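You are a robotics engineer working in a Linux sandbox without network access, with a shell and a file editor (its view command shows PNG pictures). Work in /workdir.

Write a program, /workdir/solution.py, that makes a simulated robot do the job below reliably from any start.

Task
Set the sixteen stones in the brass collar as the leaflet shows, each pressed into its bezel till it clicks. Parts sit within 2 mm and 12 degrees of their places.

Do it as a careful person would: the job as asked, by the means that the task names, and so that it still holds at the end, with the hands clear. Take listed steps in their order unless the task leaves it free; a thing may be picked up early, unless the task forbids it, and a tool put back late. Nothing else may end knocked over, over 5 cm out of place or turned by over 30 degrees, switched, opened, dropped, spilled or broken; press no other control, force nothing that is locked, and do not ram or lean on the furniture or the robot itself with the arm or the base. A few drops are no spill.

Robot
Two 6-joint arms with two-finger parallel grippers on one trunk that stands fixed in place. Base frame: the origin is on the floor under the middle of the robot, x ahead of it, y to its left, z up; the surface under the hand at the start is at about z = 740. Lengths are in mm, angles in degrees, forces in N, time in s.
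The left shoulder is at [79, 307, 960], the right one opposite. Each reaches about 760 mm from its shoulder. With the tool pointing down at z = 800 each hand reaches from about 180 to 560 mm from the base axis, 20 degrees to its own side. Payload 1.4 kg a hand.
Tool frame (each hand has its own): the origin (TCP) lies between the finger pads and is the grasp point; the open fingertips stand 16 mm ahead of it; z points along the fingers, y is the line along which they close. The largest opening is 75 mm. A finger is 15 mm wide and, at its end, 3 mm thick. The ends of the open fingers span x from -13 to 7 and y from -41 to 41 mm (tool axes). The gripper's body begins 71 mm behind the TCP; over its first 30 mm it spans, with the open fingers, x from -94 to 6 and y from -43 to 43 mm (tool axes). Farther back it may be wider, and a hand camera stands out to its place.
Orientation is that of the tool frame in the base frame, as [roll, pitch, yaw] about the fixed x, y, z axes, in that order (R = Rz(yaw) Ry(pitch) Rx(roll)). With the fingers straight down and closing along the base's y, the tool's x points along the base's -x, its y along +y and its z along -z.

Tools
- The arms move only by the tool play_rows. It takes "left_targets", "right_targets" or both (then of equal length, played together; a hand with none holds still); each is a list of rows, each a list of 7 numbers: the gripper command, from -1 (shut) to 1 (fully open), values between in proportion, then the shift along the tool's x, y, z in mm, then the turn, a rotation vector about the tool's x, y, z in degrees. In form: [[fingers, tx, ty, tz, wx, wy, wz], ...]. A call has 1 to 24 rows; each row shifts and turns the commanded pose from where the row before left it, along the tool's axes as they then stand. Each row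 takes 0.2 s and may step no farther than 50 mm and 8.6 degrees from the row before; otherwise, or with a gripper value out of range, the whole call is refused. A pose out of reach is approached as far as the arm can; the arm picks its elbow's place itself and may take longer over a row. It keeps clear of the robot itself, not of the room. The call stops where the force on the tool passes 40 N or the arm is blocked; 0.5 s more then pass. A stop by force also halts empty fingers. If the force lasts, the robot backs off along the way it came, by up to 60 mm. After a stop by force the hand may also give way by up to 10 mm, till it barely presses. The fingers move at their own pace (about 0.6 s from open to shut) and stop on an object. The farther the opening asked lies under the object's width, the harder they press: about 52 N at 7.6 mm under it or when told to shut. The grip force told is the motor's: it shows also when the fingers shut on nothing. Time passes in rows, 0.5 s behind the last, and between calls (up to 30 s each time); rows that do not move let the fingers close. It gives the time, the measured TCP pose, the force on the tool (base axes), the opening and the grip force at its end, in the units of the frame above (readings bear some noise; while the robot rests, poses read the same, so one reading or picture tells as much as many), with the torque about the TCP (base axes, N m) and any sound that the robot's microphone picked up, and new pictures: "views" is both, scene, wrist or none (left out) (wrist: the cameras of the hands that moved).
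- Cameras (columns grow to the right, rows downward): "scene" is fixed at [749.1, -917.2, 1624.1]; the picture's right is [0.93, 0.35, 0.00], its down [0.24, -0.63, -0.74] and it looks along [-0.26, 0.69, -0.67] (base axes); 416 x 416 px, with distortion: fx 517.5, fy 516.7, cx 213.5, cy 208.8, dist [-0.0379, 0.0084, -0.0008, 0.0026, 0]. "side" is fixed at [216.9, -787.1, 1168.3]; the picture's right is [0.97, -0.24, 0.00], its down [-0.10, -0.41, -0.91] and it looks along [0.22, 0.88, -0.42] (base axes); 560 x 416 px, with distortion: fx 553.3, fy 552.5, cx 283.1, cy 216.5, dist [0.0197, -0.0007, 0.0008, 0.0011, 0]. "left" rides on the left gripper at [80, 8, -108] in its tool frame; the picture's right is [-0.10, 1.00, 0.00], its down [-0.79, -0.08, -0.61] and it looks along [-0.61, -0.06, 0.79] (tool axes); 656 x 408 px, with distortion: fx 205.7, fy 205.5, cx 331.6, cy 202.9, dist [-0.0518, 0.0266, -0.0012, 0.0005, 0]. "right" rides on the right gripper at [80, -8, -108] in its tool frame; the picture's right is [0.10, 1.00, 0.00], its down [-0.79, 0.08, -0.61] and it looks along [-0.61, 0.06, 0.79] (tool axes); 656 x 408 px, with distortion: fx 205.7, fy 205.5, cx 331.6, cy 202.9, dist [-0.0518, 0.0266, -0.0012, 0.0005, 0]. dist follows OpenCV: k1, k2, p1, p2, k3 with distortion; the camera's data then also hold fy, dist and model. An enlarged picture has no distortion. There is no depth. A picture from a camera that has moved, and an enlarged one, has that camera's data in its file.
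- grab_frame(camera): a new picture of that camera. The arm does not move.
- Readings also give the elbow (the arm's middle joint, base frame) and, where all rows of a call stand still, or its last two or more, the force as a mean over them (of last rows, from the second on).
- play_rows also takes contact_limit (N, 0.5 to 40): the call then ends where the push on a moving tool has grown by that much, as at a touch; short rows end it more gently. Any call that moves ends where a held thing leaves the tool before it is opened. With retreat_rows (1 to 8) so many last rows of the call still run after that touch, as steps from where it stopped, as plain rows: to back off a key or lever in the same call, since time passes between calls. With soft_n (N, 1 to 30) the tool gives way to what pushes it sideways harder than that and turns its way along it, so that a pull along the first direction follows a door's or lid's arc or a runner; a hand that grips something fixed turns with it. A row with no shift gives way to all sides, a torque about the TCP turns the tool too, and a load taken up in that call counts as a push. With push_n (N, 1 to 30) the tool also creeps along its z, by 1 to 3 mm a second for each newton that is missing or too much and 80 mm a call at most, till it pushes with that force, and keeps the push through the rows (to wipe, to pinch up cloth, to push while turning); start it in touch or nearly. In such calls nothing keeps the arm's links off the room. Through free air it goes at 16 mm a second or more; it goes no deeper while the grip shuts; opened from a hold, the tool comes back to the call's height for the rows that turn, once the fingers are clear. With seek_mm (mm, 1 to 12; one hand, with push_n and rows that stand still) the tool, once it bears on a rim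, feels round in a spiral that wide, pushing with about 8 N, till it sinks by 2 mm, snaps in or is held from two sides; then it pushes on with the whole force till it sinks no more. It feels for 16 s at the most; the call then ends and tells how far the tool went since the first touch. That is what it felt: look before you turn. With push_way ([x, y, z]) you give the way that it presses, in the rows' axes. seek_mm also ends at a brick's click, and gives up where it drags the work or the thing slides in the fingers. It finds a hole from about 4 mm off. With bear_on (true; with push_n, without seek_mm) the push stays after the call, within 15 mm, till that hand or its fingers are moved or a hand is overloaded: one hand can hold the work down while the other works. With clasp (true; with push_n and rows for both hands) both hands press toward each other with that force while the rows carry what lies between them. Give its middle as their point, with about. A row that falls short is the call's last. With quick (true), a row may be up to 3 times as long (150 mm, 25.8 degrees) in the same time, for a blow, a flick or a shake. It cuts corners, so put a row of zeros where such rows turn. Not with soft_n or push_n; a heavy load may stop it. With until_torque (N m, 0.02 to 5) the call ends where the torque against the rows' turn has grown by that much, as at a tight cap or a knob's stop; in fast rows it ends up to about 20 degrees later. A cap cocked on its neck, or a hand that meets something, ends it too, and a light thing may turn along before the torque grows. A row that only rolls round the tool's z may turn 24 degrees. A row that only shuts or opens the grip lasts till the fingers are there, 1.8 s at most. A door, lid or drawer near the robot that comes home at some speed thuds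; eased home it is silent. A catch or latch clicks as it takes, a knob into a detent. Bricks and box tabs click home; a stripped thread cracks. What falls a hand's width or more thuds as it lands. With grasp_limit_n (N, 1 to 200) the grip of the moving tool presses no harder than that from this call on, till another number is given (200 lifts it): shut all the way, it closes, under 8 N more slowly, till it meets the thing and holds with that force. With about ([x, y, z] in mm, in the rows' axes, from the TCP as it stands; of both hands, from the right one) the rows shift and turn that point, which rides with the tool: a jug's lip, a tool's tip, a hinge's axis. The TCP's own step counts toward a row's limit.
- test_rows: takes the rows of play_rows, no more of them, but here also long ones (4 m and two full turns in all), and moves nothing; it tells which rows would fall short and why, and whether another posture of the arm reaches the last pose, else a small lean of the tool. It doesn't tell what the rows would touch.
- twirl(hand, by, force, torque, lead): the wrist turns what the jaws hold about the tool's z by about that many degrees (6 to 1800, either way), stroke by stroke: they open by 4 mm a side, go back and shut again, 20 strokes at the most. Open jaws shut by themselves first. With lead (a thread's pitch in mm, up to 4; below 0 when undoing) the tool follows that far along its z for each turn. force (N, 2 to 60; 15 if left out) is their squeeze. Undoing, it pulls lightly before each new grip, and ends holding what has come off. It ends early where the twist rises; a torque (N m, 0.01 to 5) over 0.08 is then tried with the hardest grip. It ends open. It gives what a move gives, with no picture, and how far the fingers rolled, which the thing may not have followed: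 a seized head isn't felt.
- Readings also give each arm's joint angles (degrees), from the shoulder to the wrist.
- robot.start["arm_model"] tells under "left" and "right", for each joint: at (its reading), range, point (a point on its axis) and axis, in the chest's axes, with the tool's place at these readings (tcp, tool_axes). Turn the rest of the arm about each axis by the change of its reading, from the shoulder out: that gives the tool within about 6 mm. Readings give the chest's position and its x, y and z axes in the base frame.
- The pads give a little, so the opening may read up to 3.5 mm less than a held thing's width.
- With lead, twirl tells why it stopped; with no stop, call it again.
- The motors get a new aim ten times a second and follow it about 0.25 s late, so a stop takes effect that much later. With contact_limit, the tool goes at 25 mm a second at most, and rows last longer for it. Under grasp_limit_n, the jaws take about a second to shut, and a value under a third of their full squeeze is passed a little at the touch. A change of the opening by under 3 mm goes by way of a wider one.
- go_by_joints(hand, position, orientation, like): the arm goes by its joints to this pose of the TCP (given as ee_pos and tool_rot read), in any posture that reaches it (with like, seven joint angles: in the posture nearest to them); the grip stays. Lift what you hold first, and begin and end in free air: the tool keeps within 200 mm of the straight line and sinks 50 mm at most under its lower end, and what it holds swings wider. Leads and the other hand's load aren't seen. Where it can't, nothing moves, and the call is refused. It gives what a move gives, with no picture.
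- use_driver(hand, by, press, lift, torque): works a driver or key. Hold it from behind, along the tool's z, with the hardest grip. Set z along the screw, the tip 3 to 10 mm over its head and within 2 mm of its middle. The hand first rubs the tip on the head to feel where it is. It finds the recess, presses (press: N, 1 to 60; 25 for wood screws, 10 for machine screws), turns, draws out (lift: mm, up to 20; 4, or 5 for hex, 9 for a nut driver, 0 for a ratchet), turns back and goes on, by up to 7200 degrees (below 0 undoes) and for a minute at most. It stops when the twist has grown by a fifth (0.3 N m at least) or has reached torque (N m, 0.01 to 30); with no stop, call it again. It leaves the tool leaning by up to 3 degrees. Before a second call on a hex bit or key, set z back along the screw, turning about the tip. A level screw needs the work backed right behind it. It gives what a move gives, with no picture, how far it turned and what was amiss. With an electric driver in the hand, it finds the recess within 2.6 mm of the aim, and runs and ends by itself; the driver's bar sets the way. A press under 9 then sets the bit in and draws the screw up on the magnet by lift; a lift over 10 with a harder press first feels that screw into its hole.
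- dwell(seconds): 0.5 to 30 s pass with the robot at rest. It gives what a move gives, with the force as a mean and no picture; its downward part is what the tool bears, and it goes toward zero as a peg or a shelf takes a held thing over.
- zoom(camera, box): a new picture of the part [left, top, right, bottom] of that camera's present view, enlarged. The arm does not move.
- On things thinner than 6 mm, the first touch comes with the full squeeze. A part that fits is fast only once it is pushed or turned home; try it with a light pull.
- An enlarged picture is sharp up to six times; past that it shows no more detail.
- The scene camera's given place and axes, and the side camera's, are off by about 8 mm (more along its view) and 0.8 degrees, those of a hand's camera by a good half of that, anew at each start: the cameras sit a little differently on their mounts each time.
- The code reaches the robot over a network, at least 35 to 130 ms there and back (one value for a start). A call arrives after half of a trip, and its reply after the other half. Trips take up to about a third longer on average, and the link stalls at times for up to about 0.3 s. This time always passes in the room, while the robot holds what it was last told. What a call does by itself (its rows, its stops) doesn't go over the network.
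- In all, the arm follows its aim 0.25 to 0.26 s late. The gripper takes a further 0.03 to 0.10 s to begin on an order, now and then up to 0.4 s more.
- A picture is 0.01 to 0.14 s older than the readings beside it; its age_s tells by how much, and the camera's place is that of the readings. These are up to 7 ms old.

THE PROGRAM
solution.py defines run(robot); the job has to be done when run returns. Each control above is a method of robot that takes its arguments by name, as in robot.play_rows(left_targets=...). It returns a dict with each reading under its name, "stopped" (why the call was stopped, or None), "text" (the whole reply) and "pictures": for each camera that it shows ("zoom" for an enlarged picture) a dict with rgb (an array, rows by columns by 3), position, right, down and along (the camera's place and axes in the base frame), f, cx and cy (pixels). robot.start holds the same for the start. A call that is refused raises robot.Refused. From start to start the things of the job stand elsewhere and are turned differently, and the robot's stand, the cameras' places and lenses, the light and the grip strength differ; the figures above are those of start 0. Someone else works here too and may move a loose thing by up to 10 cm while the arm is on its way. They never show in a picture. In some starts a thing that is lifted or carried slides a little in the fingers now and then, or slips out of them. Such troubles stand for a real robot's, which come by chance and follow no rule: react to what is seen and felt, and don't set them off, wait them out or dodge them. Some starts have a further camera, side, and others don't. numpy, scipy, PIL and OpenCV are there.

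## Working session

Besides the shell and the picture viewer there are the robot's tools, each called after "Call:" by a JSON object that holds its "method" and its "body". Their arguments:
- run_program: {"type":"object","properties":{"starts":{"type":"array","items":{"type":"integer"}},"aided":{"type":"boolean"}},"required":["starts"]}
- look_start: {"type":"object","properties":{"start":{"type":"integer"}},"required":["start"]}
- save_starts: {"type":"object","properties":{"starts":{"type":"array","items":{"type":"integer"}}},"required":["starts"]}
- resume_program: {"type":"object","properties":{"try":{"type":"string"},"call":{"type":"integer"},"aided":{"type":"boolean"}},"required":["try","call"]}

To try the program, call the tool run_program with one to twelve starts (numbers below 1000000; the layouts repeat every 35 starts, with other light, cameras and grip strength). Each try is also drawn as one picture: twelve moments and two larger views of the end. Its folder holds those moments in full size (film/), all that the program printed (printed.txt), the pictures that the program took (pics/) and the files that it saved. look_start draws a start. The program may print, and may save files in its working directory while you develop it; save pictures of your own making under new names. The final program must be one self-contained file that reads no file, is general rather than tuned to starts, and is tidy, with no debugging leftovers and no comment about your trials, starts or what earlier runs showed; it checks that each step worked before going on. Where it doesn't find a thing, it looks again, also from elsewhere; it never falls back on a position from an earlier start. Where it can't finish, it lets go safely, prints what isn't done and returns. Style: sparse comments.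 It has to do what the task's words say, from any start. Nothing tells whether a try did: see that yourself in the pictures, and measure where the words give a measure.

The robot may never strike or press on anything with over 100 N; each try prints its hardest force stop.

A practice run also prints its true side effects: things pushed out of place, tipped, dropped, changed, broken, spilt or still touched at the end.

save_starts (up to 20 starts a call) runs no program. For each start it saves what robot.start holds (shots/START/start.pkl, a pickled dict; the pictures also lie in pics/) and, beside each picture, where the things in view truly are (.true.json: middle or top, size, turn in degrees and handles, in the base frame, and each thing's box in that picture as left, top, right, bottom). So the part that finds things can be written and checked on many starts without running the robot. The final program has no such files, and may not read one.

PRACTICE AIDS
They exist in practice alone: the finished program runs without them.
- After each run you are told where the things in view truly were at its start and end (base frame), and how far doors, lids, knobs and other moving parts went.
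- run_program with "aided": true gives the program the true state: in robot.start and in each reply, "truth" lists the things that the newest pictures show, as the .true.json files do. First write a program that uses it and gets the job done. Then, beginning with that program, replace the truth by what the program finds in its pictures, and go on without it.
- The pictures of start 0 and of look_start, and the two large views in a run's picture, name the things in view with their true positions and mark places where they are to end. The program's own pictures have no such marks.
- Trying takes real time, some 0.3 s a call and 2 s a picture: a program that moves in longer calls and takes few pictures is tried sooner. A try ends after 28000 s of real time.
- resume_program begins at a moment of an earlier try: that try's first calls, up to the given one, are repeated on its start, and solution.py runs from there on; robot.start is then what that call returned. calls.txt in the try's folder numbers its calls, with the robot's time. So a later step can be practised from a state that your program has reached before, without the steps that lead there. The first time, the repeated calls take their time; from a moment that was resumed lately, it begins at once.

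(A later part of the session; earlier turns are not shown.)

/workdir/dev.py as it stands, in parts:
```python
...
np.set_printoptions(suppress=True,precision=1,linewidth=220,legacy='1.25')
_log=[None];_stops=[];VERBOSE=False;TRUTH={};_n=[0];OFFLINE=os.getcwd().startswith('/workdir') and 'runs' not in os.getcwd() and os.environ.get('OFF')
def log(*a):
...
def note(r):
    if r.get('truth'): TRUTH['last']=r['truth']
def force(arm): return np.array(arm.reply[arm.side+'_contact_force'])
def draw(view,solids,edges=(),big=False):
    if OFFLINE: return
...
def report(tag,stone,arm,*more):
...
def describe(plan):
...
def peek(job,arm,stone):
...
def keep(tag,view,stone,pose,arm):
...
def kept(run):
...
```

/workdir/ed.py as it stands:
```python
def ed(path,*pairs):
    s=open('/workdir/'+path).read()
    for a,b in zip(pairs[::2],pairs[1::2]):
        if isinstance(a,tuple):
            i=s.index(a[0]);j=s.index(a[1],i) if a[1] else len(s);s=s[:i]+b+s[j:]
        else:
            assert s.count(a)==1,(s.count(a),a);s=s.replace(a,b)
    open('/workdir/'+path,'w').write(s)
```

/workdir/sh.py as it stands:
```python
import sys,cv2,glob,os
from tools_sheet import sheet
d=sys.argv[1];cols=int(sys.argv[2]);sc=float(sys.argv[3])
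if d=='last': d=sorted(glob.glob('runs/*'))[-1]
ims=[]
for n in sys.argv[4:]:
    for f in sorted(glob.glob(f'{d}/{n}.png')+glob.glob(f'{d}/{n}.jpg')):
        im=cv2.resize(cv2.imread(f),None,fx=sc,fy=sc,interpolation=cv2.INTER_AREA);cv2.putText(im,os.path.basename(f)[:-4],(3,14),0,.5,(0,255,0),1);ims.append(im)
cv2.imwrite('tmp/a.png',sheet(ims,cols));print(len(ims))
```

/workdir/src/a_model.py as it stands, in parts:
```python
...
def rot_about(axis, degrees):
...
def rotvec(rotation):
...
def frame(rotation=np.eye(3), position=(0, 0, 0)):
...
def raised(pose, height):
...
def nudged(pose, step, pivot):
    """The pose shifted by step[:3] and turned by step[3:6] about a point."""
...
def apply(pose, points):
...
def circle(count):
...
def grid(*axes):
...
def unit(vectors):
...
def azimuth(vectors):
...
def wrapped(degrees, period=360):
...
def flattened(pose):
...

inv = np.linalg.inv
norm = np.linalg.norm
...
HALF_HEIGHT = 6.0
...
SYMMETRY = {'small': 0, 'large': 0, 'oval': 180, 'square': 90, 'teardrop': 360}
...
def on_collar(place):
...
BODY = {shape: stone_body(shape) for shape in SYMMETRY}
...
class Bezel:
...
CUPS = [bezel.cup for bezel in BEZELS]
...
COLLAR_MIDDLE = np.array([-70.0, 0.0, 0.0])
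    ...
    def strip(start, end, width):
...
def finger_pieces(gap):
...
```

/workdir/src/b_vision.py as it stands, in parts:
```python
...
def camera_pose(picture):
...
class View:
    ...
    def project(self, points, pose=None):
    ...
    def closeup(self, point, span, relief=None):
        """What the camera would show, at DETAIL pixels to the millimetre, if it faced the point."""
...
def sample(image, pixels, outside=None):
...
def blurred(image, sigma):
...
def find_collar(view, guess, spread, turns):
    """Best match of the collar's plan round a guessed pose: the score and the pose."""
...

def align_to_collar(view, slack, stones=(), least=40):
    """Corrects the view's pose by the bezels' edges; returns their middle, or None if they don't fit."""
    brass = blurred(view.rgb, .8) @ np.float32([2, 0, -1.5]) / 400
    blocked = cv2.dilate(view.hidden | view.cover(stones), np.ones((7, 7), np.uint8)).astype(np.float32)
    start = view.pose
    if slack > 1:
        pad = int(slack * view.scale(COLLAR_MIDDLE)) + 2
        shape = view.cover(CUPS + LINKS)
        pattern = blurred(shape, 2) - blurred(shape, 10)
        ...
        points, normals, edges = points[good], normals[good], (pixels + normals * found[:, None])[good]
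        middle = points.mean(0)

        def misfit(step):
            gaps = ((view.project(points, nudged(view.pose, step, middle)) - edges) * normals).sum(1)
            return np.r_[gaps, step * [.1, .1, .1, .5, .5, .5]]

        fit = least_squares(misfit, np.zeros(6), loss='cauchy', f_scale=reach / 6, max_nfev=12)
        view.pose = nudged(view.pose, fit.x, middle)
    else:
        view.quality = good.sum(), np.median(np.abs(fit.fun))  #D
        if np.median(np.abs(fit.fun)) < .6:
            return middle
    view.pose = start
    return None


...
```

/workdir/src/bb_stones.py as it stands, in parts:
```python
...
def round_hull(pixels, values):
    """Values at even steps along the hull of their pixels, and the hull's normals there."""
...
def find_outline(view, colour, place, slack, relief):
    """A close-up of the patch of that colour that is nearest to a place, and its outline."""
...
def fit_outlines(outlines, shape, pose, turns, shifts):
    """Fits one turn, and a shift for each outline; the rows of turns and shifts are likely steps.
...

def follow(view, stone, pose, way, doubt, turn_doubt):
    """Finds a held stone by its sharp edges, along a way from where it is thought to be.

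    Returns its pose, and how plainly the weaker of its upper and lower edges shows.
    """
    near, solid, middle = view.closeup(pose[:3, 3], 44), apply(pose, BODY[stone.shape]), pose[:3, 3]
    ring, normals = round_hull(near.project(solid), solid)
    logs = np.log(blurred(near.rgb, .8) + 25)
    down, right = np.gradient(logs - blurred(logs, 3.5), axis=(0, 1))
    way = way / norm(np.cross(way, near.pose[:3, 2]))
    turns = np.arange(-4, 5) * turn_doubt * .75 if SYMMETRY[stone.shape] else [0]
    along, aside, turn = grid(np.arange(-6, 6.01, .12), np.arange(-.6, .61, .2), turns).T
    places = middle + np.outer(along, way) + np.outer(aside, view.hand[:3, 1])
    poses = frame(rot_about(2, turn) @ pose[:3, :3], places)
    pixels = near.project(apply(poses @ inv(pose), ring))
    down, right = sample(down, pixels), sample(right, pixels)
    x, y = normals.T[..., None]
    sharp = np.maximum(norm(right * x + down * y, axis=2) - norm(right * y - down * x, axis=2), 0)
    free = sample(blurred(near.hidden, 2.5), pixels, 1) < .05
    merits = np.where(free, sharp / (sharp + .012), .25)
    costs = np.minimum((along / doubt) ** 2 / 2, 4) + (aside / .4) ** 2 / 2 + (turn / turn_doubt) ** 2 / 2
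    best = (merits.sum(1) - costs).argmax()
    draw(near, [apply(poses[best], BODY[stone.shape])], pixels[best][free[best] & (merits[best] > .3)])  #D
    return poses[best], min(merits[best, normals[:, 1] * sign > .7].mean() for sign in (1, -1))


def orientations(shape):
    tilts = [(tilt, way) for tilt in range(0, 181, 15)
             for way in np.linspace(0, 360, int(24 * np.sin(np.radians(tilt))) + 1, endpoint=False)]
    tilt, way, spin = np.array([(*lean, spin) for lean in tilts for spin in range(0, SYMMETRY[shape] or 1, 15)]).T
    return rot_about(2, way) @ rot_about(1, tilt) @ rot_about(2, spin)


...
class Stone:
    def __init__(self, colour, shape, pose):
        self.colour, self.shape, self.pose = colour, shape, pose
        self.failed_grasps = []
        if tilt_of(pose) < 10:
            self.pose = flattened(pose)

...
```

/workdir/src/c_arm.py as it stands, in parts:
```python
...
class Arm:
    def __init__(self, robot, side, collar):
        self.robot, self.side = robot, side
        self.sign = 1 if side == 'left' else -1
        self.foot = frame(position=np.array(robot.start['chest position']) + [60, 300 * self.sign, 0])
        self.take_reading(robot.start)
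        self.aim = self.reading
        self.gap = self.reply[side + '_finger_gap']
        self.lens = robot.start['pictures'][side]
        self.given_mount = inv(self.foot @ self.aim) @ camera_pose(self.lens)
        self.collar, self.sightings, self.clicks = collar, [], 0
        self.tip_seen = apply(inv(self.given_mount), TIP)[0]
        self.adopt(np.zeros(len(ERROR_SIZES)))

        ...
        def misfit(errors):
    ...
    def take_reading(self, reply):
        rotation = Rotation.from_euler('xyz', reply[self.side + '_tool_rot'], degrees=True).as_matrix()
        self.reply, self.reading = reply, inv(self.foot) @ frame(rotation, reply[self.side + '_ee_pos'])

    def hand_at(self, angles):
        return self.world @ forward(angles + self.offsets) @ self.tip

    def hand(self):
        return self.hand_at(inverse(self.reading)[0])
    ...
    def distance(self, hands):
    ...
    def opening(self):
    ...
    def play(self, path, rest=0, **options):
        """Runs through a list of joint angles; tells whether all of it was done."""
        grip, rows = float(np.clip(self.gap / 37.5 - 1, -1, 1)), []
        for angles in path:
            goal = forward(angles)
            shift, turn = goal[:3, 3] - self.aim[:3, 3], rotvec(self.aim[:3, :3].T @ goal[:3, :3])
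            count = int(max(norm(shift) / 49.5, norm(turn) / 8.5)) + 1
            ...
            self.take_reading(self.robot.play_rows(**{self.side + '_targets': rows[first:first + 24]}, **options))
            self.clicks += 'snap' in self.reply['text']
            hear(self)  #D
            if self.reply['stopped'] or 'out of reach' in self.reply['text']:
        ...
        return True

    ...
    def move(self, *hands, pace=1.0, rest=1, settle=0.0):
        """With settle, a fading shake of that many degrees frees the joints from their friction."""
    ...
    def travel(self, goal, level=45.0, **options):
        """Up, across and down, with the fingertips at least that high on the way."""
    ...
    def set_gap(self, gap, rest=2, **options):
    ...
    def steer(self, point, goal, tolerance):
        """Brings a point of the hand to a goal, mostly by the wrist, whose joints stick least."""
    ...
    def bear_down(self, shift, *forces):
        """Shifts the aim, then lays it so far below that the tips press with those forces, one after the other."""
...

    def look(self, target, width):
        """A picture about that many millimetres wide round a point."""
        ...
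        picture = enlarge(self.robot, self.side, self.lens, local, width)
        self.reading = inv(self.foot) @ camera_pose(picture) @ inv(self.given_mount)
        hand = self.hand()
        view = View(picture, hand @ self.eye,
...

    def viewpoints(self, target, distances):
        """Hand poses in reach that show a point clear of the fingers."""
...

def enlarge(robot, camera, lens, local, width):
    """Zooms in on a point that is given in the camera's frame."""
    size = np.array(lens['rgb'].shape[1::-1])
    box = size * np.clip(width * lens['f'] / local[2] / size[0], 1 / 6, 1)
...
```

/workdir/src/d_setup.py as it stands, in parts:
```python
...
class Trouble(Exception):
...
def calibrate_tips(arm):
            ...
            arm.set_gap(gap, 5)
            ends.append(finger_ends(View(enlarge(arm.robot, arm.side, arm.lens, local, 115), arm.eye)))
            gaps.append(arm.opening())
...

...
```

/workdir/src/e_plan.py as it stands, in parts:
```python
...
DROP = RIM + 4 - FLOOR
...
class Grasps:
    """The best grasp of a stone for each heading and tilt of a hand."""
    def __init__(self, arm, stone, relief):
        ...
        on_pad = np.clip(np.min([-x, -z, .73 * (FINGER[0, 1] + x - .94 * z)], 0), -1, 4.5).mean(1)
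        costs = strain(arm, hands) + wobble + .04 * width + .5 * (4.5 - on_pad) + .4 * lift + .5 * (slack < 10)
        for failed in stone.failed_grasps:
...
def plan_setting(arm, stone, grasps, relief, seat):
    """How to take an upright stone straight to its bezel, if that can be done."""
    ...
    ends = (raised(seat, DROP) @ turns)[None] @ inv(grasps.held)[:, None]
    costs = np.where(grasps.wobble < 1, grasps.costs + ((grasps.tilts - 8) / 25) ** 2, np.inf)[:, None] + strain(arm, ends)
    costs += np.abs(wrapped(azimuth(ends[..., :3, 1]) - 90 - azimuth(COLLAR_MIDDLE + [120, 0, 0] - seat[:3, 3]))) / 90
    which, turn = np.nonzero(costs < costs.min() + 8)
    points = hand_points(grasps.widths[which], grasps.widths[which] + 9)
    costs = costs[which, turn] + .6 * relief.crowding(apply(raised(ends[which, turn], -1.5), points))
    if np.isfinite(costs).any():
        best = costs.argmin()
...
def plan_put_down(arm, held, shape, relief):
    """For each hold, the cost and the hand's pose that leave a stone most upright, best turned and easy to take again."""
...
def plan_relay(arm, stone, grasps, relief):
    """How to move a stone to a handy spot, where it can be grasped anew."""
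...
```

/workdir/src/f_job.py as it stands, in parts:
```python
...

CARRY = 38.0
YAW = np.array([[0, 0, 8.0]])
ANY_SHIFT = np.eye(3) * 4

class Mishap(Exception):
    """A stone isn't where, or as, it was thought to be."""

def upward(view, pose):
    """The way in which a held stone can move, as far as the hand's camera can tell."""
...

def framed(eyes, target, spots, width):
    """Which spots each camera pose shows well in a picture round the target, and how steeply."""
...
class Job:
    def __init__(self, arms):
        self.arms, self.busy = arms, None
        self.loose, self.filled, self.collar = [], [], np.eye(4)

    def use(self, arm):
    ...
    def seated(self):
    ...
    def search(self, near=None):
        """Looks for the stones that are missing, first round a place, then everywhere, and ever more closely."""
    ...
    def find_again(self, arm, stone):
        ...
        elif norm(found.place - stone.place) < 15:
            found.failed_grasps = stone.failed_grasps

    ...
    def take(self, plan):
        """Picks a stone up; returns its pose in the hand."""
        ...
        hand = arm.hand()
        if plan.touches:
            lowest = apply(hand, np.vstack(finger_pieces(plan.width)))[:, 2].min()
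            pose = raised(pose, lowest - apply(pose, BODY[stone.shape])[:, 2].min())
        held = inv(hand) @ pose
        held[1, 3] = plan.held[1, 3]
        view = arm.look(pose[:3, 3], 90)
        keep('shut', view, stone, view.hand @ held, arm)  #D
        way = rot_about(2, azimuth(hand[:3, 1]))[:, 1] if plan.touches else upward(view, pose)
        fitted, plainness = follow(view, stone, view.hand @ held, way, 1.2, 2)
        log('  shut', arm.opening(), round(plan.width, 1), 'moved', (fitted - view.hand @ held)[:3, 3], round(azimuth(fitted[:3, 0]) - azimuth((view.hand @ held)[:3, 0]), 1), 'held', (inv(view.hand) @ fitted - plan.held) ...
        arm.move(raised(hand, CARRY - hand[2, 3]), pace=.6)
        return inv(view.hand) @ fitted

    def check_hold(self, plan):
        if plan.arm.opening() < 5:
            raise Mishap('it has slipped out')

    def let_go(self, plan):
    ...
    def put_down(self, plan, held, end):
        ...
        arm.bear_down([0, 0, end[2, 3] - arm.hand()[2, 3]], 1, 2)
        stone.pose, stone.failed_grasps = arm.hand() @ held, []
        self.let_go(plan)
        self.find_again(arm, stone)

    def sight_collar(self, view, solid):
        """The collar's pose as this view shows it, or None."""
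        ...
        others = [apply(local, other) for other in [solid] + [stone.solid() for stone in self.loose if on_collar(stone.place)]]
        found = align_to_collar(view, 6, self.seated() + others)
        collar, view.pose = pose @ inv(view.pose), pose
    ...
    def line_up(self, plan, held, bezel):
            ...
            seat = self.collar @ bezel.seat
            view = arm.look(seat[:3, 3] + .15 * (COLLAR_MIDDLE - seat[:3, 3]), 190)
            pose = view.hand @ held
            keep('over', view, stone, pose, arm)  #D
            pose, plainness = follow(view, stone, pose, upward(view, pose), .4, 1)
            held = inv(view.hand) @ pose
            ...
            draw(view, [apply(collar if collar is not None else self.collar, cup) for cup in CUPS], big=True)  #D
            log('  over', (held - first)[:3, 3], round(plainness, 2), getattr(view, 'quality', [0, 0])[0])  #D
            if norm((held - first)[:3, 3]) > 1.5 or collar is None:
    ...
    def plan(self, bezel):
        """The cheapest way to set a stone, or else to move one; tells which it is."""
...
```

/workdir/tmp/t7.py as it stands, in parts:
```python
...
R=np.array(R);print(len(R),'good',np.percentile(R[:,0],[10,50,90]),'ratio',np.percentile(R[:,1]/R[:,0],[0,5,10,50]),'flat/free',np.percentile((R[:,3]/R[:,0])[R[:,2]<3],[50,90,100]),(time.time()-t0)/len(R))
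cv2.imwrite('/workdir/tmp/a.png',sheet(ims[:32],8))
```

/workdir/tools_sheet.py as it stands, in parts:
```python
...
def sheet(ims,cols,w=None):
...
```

```bash
cd /workdir && cat > tmp/t14.py <<'E'
import sys; sys.path.insert(0,'/workdir')
import os; os.environ['OFF']='1'
from dev import *
import dev
from tools_sheet import sheet
ims=[]
def dr(view,solids,edges=(),big=False):
    im=np.ascontiguousarray(view.rgb[...,::-1]).copy()
    for X,c in zip(solids,[(0,255,0),(0,0,255)]): cv2.polylines(im,[np.round(cv2.convexHull(view.project(X).astype(np.float32))*8).astype(np.int32)],True,c,1,cv2.LINE_AA,3)
    for q in edges: cv2.circle(im,np.round(q*8).astype(int),6,(255,0,255),-1,cv2.LINE_AA,3)
    dr.im=im[50:-50,50:-50].copy();dr.view=view
dev.draw=dr
n=0
for run in sys.argv[1:]:
  for tag,k,v,stone,pose,t,o,side in kept(run):
    if tag not in('over',): continue
    n+=1
    p,q=follow(v,stone,pose,upward(v,pose),.4,1)
    d=norm((p-pose)[:3,3])
    if d>.9 or q<.5:
        im=dr.im;dr(dr.view,[]);raw=dr.im
        cv2.putText(im,f'{run[:3]} {k} {d:.1f} {q:.2f}',(3,14),0,.45,(0,255,0),1);ims+=[raw,im]
print(n,len(ims)//2)
if ims: cv2.imwrite('tmp/a.png',sheet(ims[:48],6))
E
time python tmp/t14.py 026
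```

```text
91 12
real	0m8.305s
user	0m7.875s
sys	0m0.771s
```

View /workdir/tmp/a.png

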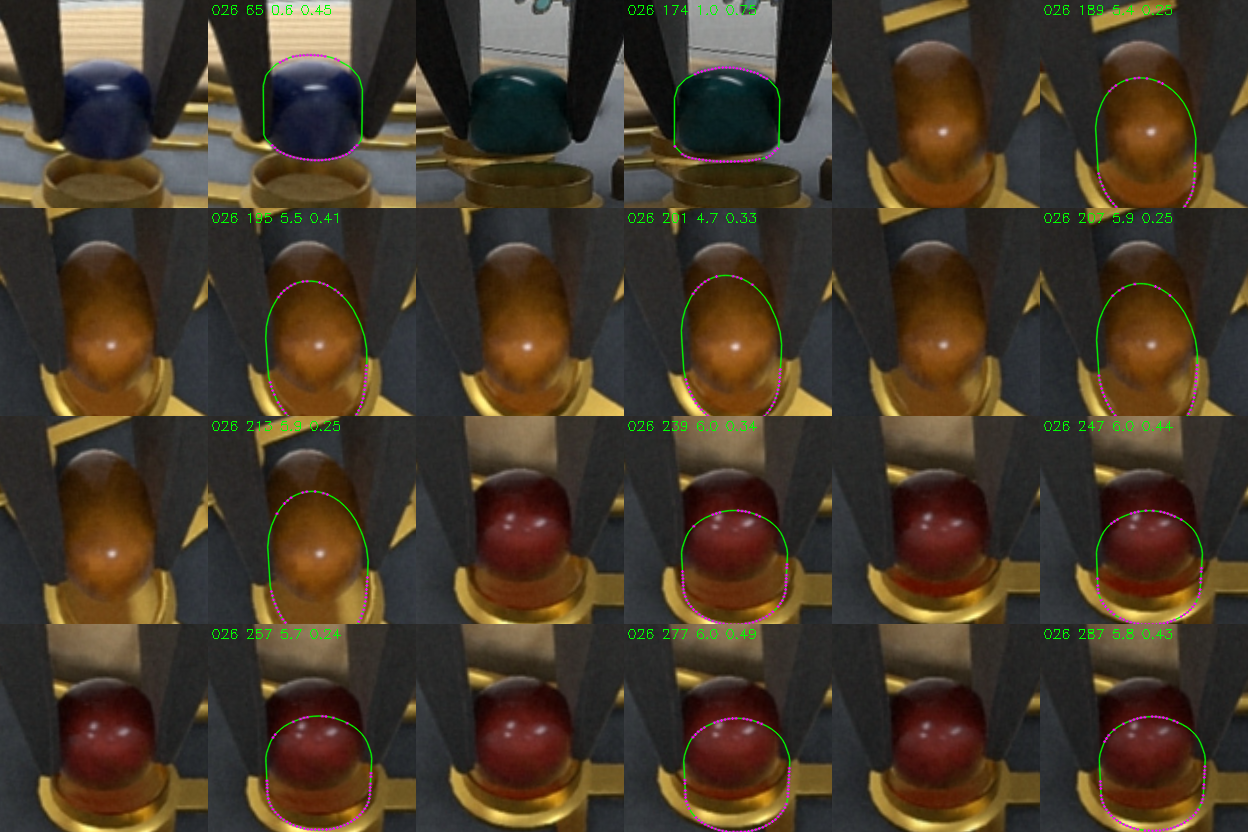

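```bash
cd /workdir && python sh.py runs/026_start1 2 0.95 d0176b d0187b d0229b d0260b; ls runs/026_start1 | grep 'b.jpg' | sed -n '45,80p' | tr '\n' ' '
```

```text
2
d0165b.jpg d0167b.jpg d0172b.jpg d0174b.jpg d0176b.jpg d0178b.jpg d0180b.jpg d0182b.jpg d0187b.jpg d0189b.jpg d0191b.jpg d0197b.jpg d0203b.jpg d0209b.jpg d0215b.jpg d0221b.jpg d0223b.jpg d0225b.jpg d0227b.jpg d0232b.jpg d0237b.jpg d0239b.jpg d0241b.jpg d0247b.jpg d0249b.jpg d0255b.jpg d0257b.jpg d0259b.jpg d0261b.jpg d0263b.jpg d0265b.jpg d0267b.jpg d0273b.jpg d0275b.jpg d0277b.jpg d0279b.jpg 
```

View /workdir/tmp/a.png

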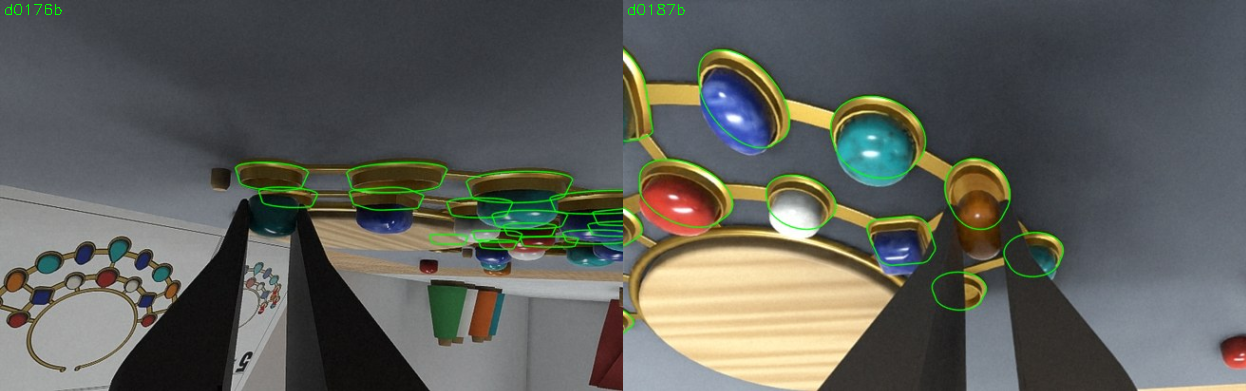

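```bash
cd /workdir && python - <<'E'
from ed import ed
ed('src/bb_stones.py',
("def follow(view","def orientations"),
'''def follow(view, stone, pose, doubt):
    """Finds a held stone by its sharp edges, above or below where the picture should show it."""
    near, solid, middle = view.closeup(pose[:3, 3], 44), apply(pose, BODY[stone.shape]), pose[:3, 3]
    ring, normals = round_hull(near.project(solid), solid)
    logs = np.log(blurred(near.rgb, .8) + 25)
    down, right = np.gradient(logs - blurred(logs, 3.5), axis=(0, 1))
    turns = np.arange(-4, 5) * doubt * 1.5 if SYMMETRY[stone.shape] else [0]
    along, aside, turn = grid(np.arange(-6, 6.01, .12), np.arange(-.6, .61, .2), turns).T
    across = view.hand[:3, 1]
    places = middle + np.outer(along, np.cross(near.pose[:3, 2], across)) + np.outer(aside, across)
    poses = frame(rot_about(2, turn) @ pose[:3, :3], places)
    pixels = near.project(apply(poses @ inv(pose), ring))
    down, right = sample(down, pixels), sample(right, pixels)
    x, y = normals.T[..., None]
    sharp = np.maximum(norm(right * x + down * y, axis=2) - norm(right * y - down * x, axis=2), 0)
    free = sample(blurred(near.hidden, 2.5), pixels, 1) < .05
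    merits = np.where(free, sharp / (sharp + .012), .25)
    upper, lower = (merits[:, sign * y[:, 0] > .4].mean(1) - .15 for sign in (-1, 1))
    costs = np.minimum((along / doubt) ** 2 / 2, 5) + (aside / .4) ** 2 / 2 + (turn / doubt / 2) ** 2 / 2
    best = (70 * np.sqrt(np.maximum(upper, 0) * np.maximum(lower, 0)) - costs).argmax()
    draw(near, [apply(poses[best], BODY[stone.shape])], pixels[best][free[best] & (merits[best] > .3)])  #D
    follow.quality = upper[best], lower[best]  #D
    return poses[best]


''')
ed('src/b_vision.py',
"def align_to_collar(view, slack, stones=(), least=40):","def align_to_collar(view, slack, stones=(), least=40, firmness=.1):",
("        def misfit(step):","        view.pose = nudged(view.pose, fit.x"),
'''        def misfit(step):
            pose = nudged(view.pose, step, middle)
            gaps = ((view.project(points, pose) - edges) * normals).sum(1)
            change = pose @ inv(start)
            return np.r_[np.arcsinh(gaps * 9 / reach) * reach / 9,
                         firmness * (apply(change, middle)[0] - middle) / 5, firmness * rotvec(change[:3, :3])]

        fit = least_squares(misfit, np.zeros(6), max_nfev=12)
''',
"        view.quality = good.sum(), np.median(np.abs(fit.fun))  #D\n        if np.median(np.abs(fit.fun)) < .6:","        view.quality = good.sum(), np.median(np.abs(fit.fun))  #D\n        if np.median(np.abs(fit.fun)) < .45:")
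ed('src/c_arm.py',
"        self.reading = inv(self.foot) @ camera_pose(picture) @ inv(self.given_mount)\n",
"        before = self.hand()  #D\n        self.reading = inv(self.foot) @ camera_pose(picture) @ inv(self.given_mount)\n        self.creep = (self.hand() - before)[:3, 3]  #D\n")
ed('src/f_job.py',
("def upward(view","def framed"),"",
("        if plan.touches:\n            lowest","    def check_hold"),
'''        held = inv(hand) @ pose
        held[1, 3] = plan.held[1, 3]
        view = arm.look(pose[:3, 3], 90)
        keep('shut', view, stone, view.hand @ held, arm)  #D
        pose = follow(view, stone, view.hand @ held, 1.2)
        ray = unit(pose[:3, 3] - view.pose[:3, 3])
        under = apply(view.hand, np.vstack(finger_pieces(plan.width)))[:, 2].min() - apply(pose, BODY[stone.shape])[:, 2].min()
        log('  shut', arm.opening(), round(plan.width, 1), 'moved', (pose - view.hand @ held)[:3, 3], round(azimuth(pose[:3, 0]) - azimuth((view.hand @ held)[:3, 0]), 1), 'under', round(under, 1), 'ray', round(ray[2], 2), np.array(follow.quality) * 10, 'creep', arm.creep)  #D
        if plan.touches and abs(under) < 3:
            pose[:3, 3] += ray * ray[2] * (under - TIP_GAP) / (ray[2] ** 2 + .2)
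        arm.move(raised(hand, CARRY - hand[2, 3]), pace=.6)
        return inv(view.hand) @ pose

''',
"CARRY = 38.0\n","CARRY = 38.0\nTIP_GAP = 1.0\n",
"pose, plainness = follow(view, stone, pose, upward(view, pose), .4, 1)","pose = follow(view, stone, pose, .4)",
"round(plainness, 2), getattr(view, 'quality', [0, 0])[0])","np.array(follow.quality) * 10, np.array(getattr(view, 'quality', [0, 0])) * [1, 10], 'creep', arm.creep)",
"view = arm.look(seat[:3, 3] + .15 * (COLLAR_MIDDLE - seat[:3, 3]), 190)","view = arm.look(seat[:3, 3] + .3 * (COLLAR_MIDDLE - seat[:3, 3]), 200)",
"found = align_to_collar(view, 6, self.seated() + others)","found = align_to_collar(view, 6, self.seated() + others, firmness=2)",
"""        stone.pose, stone.failed_grasps = arm.hand() @ held, []
""","""        stone.pose, stone.failed_grasps, stone.staged = arm.hand() @ held, [], True
""",
"found.failed_grasps = stone.failed_grasps","found.failed_grasps, found.staged = stone.failed_grasps, stone.staged")
ed('src/bb_stones.py',"        self.failed_grasps = []\n","        self.failed_grasps, self.staged = [], False\n")
ed('src/e_plan.py',
"    costs = np.where(grasps.wobble < 1, grasps.costs","    usable = (grasps.wobble < 1) & ((grasps.tilts < 35) | stone.staged)\n    costs = np.where(usable, grasps.costs",
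"    which, turn = np.nonzero(costs < costs.min() + 8)\n","    which, turn = np.nonzero(costs < costs.min() + 8)\n    if not len(which):\n        return None\n")
s=open('tmp/t14.py').read().replace("p,q=follow(v,stone,pose,upward(v,pose),.4,1)","p=follow(v,stone,pose,.4 if tag=='over' else 1.2);q=min(follow.quality)").replace("d>.9 or q<.5","d>(.7 if tag=='over' else 1.6) or q<.2").replace("if tag not in('over',)","if tag not in('over','shut')");open('tmp/t14.py','w').write(s)
E
python tmp/t14.py 026
```

```text
119 7
```

View /workdir/tmp/a.png

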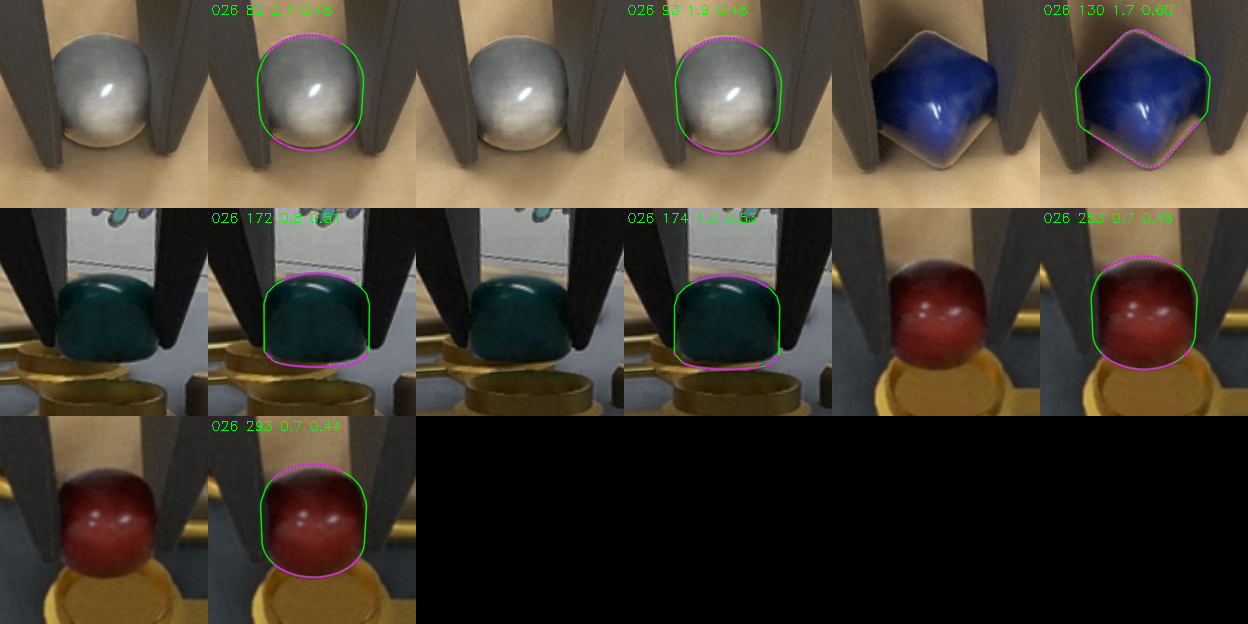

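```bash
cd /workdir && python - <<'E'
from ed import ed
ed('src/e_plan.py',"wobble + .04 * width +","wobble + .2 * (width - width.min()) +")
ed('src/c_arm.py',
"""            self.clicks += 'snap' in self.reply['text']
""","",
"        self.reply, self.reading = reply, inv(self.foot) @ frame(rotation, reply[self.side + '_ee_pos'])\n",
"        self.reply, self.reading = reply, inv(self.foot) @ frame(rotation, reply[self.side + '_ee_pos'])\n        self.listen(reply)\n\n    def listen(self, reply):\n        self.clicks += any(line.startswith('heard') and 'snap' in line for line in reply['text'].splitlines())\n",
"""        self.take_reading(robot.start)
        self.aim""","""        self.collar, self.sightings, self.clicks = collar, [], 0
        self.take_reading(robot.start)
        self.aim""",
"""        self.collar, self.sightings, self.clicks = collar, [], 0
        self.tip_seen""","""        self.tip_seen""",
("    def look(self","        before = self.hand()"),
'''    def enlarge(self, local, width):
        """A picture about that many millimetres wide round a point that is given in the camera's frame."""
        size, f = np.array(self.lens['rgb'].shape[1::-1]), self.lens['f']
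        box = size * np.clip(width * f / local[2] / size[0], 1 / 6, 1)
        centre = local[:2] / local[2] * f + [self.lens['cx'], self.lens['cy']]
        corner = np.clip(centre - box / 2, 0, size - box)
        reply = self.robot.zoom(camera=self.side, box=[int(v) for v in (*corner, *(corner + box))])
        self.listen(reply)
        note(reply)  #D
        return reply['pictures']['zoom']

    def look(self, target, width):
        picture = self.enlarge(apply(inv(self.hand() @ self.eye), target)[0], width)
''',
("\n\ndef enlarge(robot",None),"")
ed('src/d_setup.py',"enlarge(arm.robot, arm.side, arm.lens, local, 115)","arm.enlarge(local, 115)")
ed('dev.py',"    if r.get('truth'): TRUTH['last']=r['truth']","    if r.get('truth'): TRUTH['last']=r['truth']\n    if 'heard' in r['text']: log('    zoom',[x for x in r['text'].split('\\n') if 'heard' in x])")
ed('src/f_job.py',
("    def sight_collar(self",None),
'''    def sight_collar(self, view, others=()):
        """The collar's pose as this view shows it, or None."""
        pose, local = view.pose, inv(self.collar)
        view.pose = local @ pose
        others = [*others, *(stone.solid() for stone in self.loose if on_collar(stone.place))]
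        found = align_to_collar(view, 6, self.seated() + [apply(local, other) for other in others], firmness=2)
        collar, view.pose = pose @ inv(view.pose), pose
        return None if found is None else collar

    def find_collar_again(self, arm):
        middle = apply(self.collar, COLLAR_MIDDLE)[0]
        hands = arm.viewpoints(middle, (260, 320))
        steepness = unit((hands @ arm.eye)[:, :3, 3] - middle)[:, 2]
        arm.gap = 0
        arm.travel(hands[(steepness - arm.distance(hands) / 900).argmax()], rest=2)
        self.collar = find_collar(arm.look(middle, 480), self.collar, 110, range(-30, 31, 3))[1]
        collar = self.sight_collar(arm.look(apply(self.collar, COLLAR_MIDDLE)[0], 300))
        self.collar = on_board(self.collar if collar is None else collar, COLLAR_MIDDLE)
        log('collar again', self.collar[:3, 3], azimuth(self.collar[:3, 0]), collar is None)  #D

    def line_up(self, plan, held, bezel):
        """Brings the held stone just over its bezel; returns the seat's pose, or None if that can't be done."""
        arm, stone = plan.arm, plan.stone
        arm.travel(raised(plan.end @ plan.held @ inv(held), 4), CARRY, settle=.8)
        for attempt in range(8):
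            self.check_hold(plan)
            view = arm.look(apply(self.collar, .7 * bezel.seat[:3, 3] + .3 * COLLAR_MIDDLE)[0], 200)
            keep('over', view, stone, view.hand @ held, arm)  #D
            pose = follow(view, stone, view.hand @ held, .4)
            slide = (inv(view.hand) @ pose - held)[:3, 3]
            collar = self.sight_collar(view, [apply(pose, BODY[stone.shape])])
            draw(view, [apply(collar if collar is not None else self.collar, cup) for cup in CUPS], big=True)  #D
            log('  over', slide, np.array(follow.quality) * 10, np.array(getattr(view, 'quality', [0, 0])) * [1, 10], 'creep', arm.creep)  #D
            self.collar_lost = collar is None
            if norm(slide) > 1.5 or collar is None:
                return None
            seat = collar @ bezel.seat
            goal = seat[:3, 3] + [0, 0, DROP] + (SPOIL(bezel) if SPOIL else 0)
            error = goal - pose[:3, 3]
            twist = wrapped(azimuth(seat[:3, 0]) - azimuth(pose[:3, 0]), SYMMETRY[stone.shape] or 1e-6)
            log('    err', error, round(twist, 1), 'fix', (seat - bezel.seat)[:3, 3], rotvec(collar[:3, :3]))  #D
            if norm(error[:2]) < .5 + .1 * attempt and abs(error[2]) < 2.2 and abs(twist) < 2 + .3 * attempt:
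                self.collar = on_board(collar, bezel.seat[:3, 3])
                stone.pose = pose
                report('  drop', stone, arm)  #D
                keep('drop', view, stone, pose - frame(position=(seat - bezel.seat)[:3, 3]) + np.eye(4), arm)  #D
                return seat
            if abs(twist) > 1.5:
                arm.move(nudged(view.hand, np.r_[error[:2], max(error[2] + 2, 0), 0, 0, twist], pose[:3, 3]), settle=.5)
            arm.steer(held[:3, 3] + slide, goal, .35)

    def press(self, arm, seat, newtons):
        """Presses with the shut fingertips; returns how far they stay above a seated stone's top."""
        rotation, top = arm.hand()[:3, :3], seat[:3, 3] + [0, 0, HALF_HEIGHT]
        point = np.array([-np.interp(-rotation[2, 0], (-.35, 0, .35, .65), (10, 6, 3, 1.5)), 0, 0])
        hand = frame(rotation, top - rotation @ point)
        arm.set_gap(0, 3)
        arm.move(raised(hand, 9), settle=.4)
        arm.steer(point, top + [0, 0, 9], 1)
        arm.bear_down([0, 0, -9], *np.arange(2, newtons + 1, 2), newtons)
        above = apply(arm.hand(), point)[0, 2] - top[2]
        log('  press', apply(arm.hand(), point)[0] - top, force(arm))  #D
        arm.bear_down([0, 0, 0], -newtons / 2, -newtons)
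        arm.move(raised(hand, 25))
        return above

    def lies_in(self, arm, stone, seat):
        seen = find_outline(arm.look(seat[:3, 3], 90), stone.colour, seat[:3, 3], 6, None)
        if seen is None:
            return False
        pose, (misfit,) = fit_outlines([seen], stone.shape, seat, YAW, np.eye(3)[:2] * 3)
        log('  lies in', (pose - seat)[:3, 3], round(misfit, 3))  #D
        return misfit < .25 and norm((pose - seat)[:3, 3]) < 2

    # -- the order of things

    def plan(self, bezel):
        """The cheapest way to set a stone, or else to move one; tells which it is."""
        def choices(stones):
            for stone in stones:
                relief = self.relief(stone)
                yield from ((arm, stone, Grasps(arm, stone, relief), relief) for arm in self.arms)

        def cheapest(plans):
            return min(filter(None, plans), key=lambda plan: plan.cost, default=None)

        def near(places, within):
            return [stone for stone in self.loose if any(1e-6 < norm(stone.place - place) < within for place in places)]

        seat = self.collar @ bezel.seat
        fitting = [stone for stone in self.loose if (stone.colour, stone.shape) == (bezel.colour, bezel.shape)]
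        in_the_way = near([seat[:3, 3]], 24)
        options = list(choices(in_the_way or fitting))
        if not in_the_way and (plan := cheapest(plan_setting(*option, seat) for option in options)):
            return plan, True
        plan = cheapest(plan_relay(*option) for option in options)
        plan = plan or cheapest(plan_relay(*option) for option in choices(near([s.place for s in in_the_way or fitting], 60)))
        if not plan:
            raise Trouble(f'no hand can get at a {bezel.name}')
        return plan, False

    def carry_out(self, plan, direct, bezel):
        arm, stone = plan.arm, plan.stone
        held = self.take(plan)
        if not direct:
            return self.put_down(plan, held, plan.end)
        clicks = arm.clicks
        seat = self.line_up(plan, held, bezel)
        if seat is None:
            return self.put_down(plan, held, plan_put_down(arm, held[None], stone.shape, self.relief(stone))[1][0])
        self.let_go(plan)
        stone.pose = seat
        peek(self, arm, stone)  #D
        self.press(arm, seat, 8)
        if arm.clicks == clicks:
            if not self.lies_in(arm, stone, seat):
                raise Mishap('it has missed its bezel')
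            if self.press(arm, seat, 16) > .5 and arm.clicks == clicks:
                raise Mishap('it has not clicked')
        self.loose.remove(stone)
        self.filled.append(bezel)

    def set_stone(self, bezel):
        for _ in range(14):
            if not any((stone.colour, stone.shape) == (bezel.colour, bezel.shape) for stone in self.loose):
                self.search()
            if self.collar_lost:
                self.find_collar_again(self.busy)
                self.collar_lost = False
            plan, direct = self.plan(bezel)
            log('PLAN', bezel.name, plan.arm.side, 'direct' if direct else 'relay', describe(plan), 't', max(arm.reply['time'] for arm in self.arms))  #D
            self.use(plan.arm)
            try:
                self.carry_out(plan, direct, bezel)
            except Mishap as mishap:
                log('MISHAP', mishap)  #D
                self.let_go(plan)
                self.find_again(plan.arm, plan.stone)
            if bezel in self.filled:
                return
        raise Trouble(f'the {bezel.name} will not go in')
''',
"        self.loose, self.filled, self.collar = [], [], np.eye(4)\n","        self.loose, self.filled = [], []\n        self.collar, self.collar_lost = np.eye(4), False\n")
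ed('src/a_model.py',"inv = np.linalg.inv","""def on_board(pose, point):
    \"\"\"The pose laid flat on the board, so that a point of it keeps its place as seen from above.\"\"\"
    flat = flattened(pose)
    flat[:3, 3] = (flat[:3, 3] + apply(pose - flat, point)[0]) * [1, 1, 0]
    return flat


inv = np.linalg.inv""")
ed('dev.py',"_log=[None];","SPOIL=None;_log=[None];")
E
cat > st.py <<'E'
import sys,glob,re
import numpy as np
np.set_printoptions(suppress=True,precision=1,linewidth=200)
for d in sorted(glob.glob('runs/'+sys.argv[1]+'*'),key=lambda d:int(d.split('start')[1])):
    try: L=open(d+'/log.txt').read().split('\n')
    except Exception: print(d,'no log');continue
    c=lambda s:sum(s in l for l in L)
    mis=[l.split('MISHAP ')[1].strip().replace('it ','').replace('the ','') for l in L if 'MISHAP' in l]
    end=[l for l in L if l.strip()][-1]
    print(d[5:],'snap',c('heard: snap'),'plans',c('PLAN'),'relay',c(' relay '),'over',c('  over'),'search',c('search '),'nothing',c('nothing'),'WRONG',c('WRONG'),'stop',c('  stop'),'other',sum('heard' in l and 'snap' not in l for l in L),'|',end[:90],mis if mis else '')
E
./mk.sh fresh; python - <<'E'
import os;os.environ['OFF']='1'
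from dev import *
E
```

```text
(no output)
```

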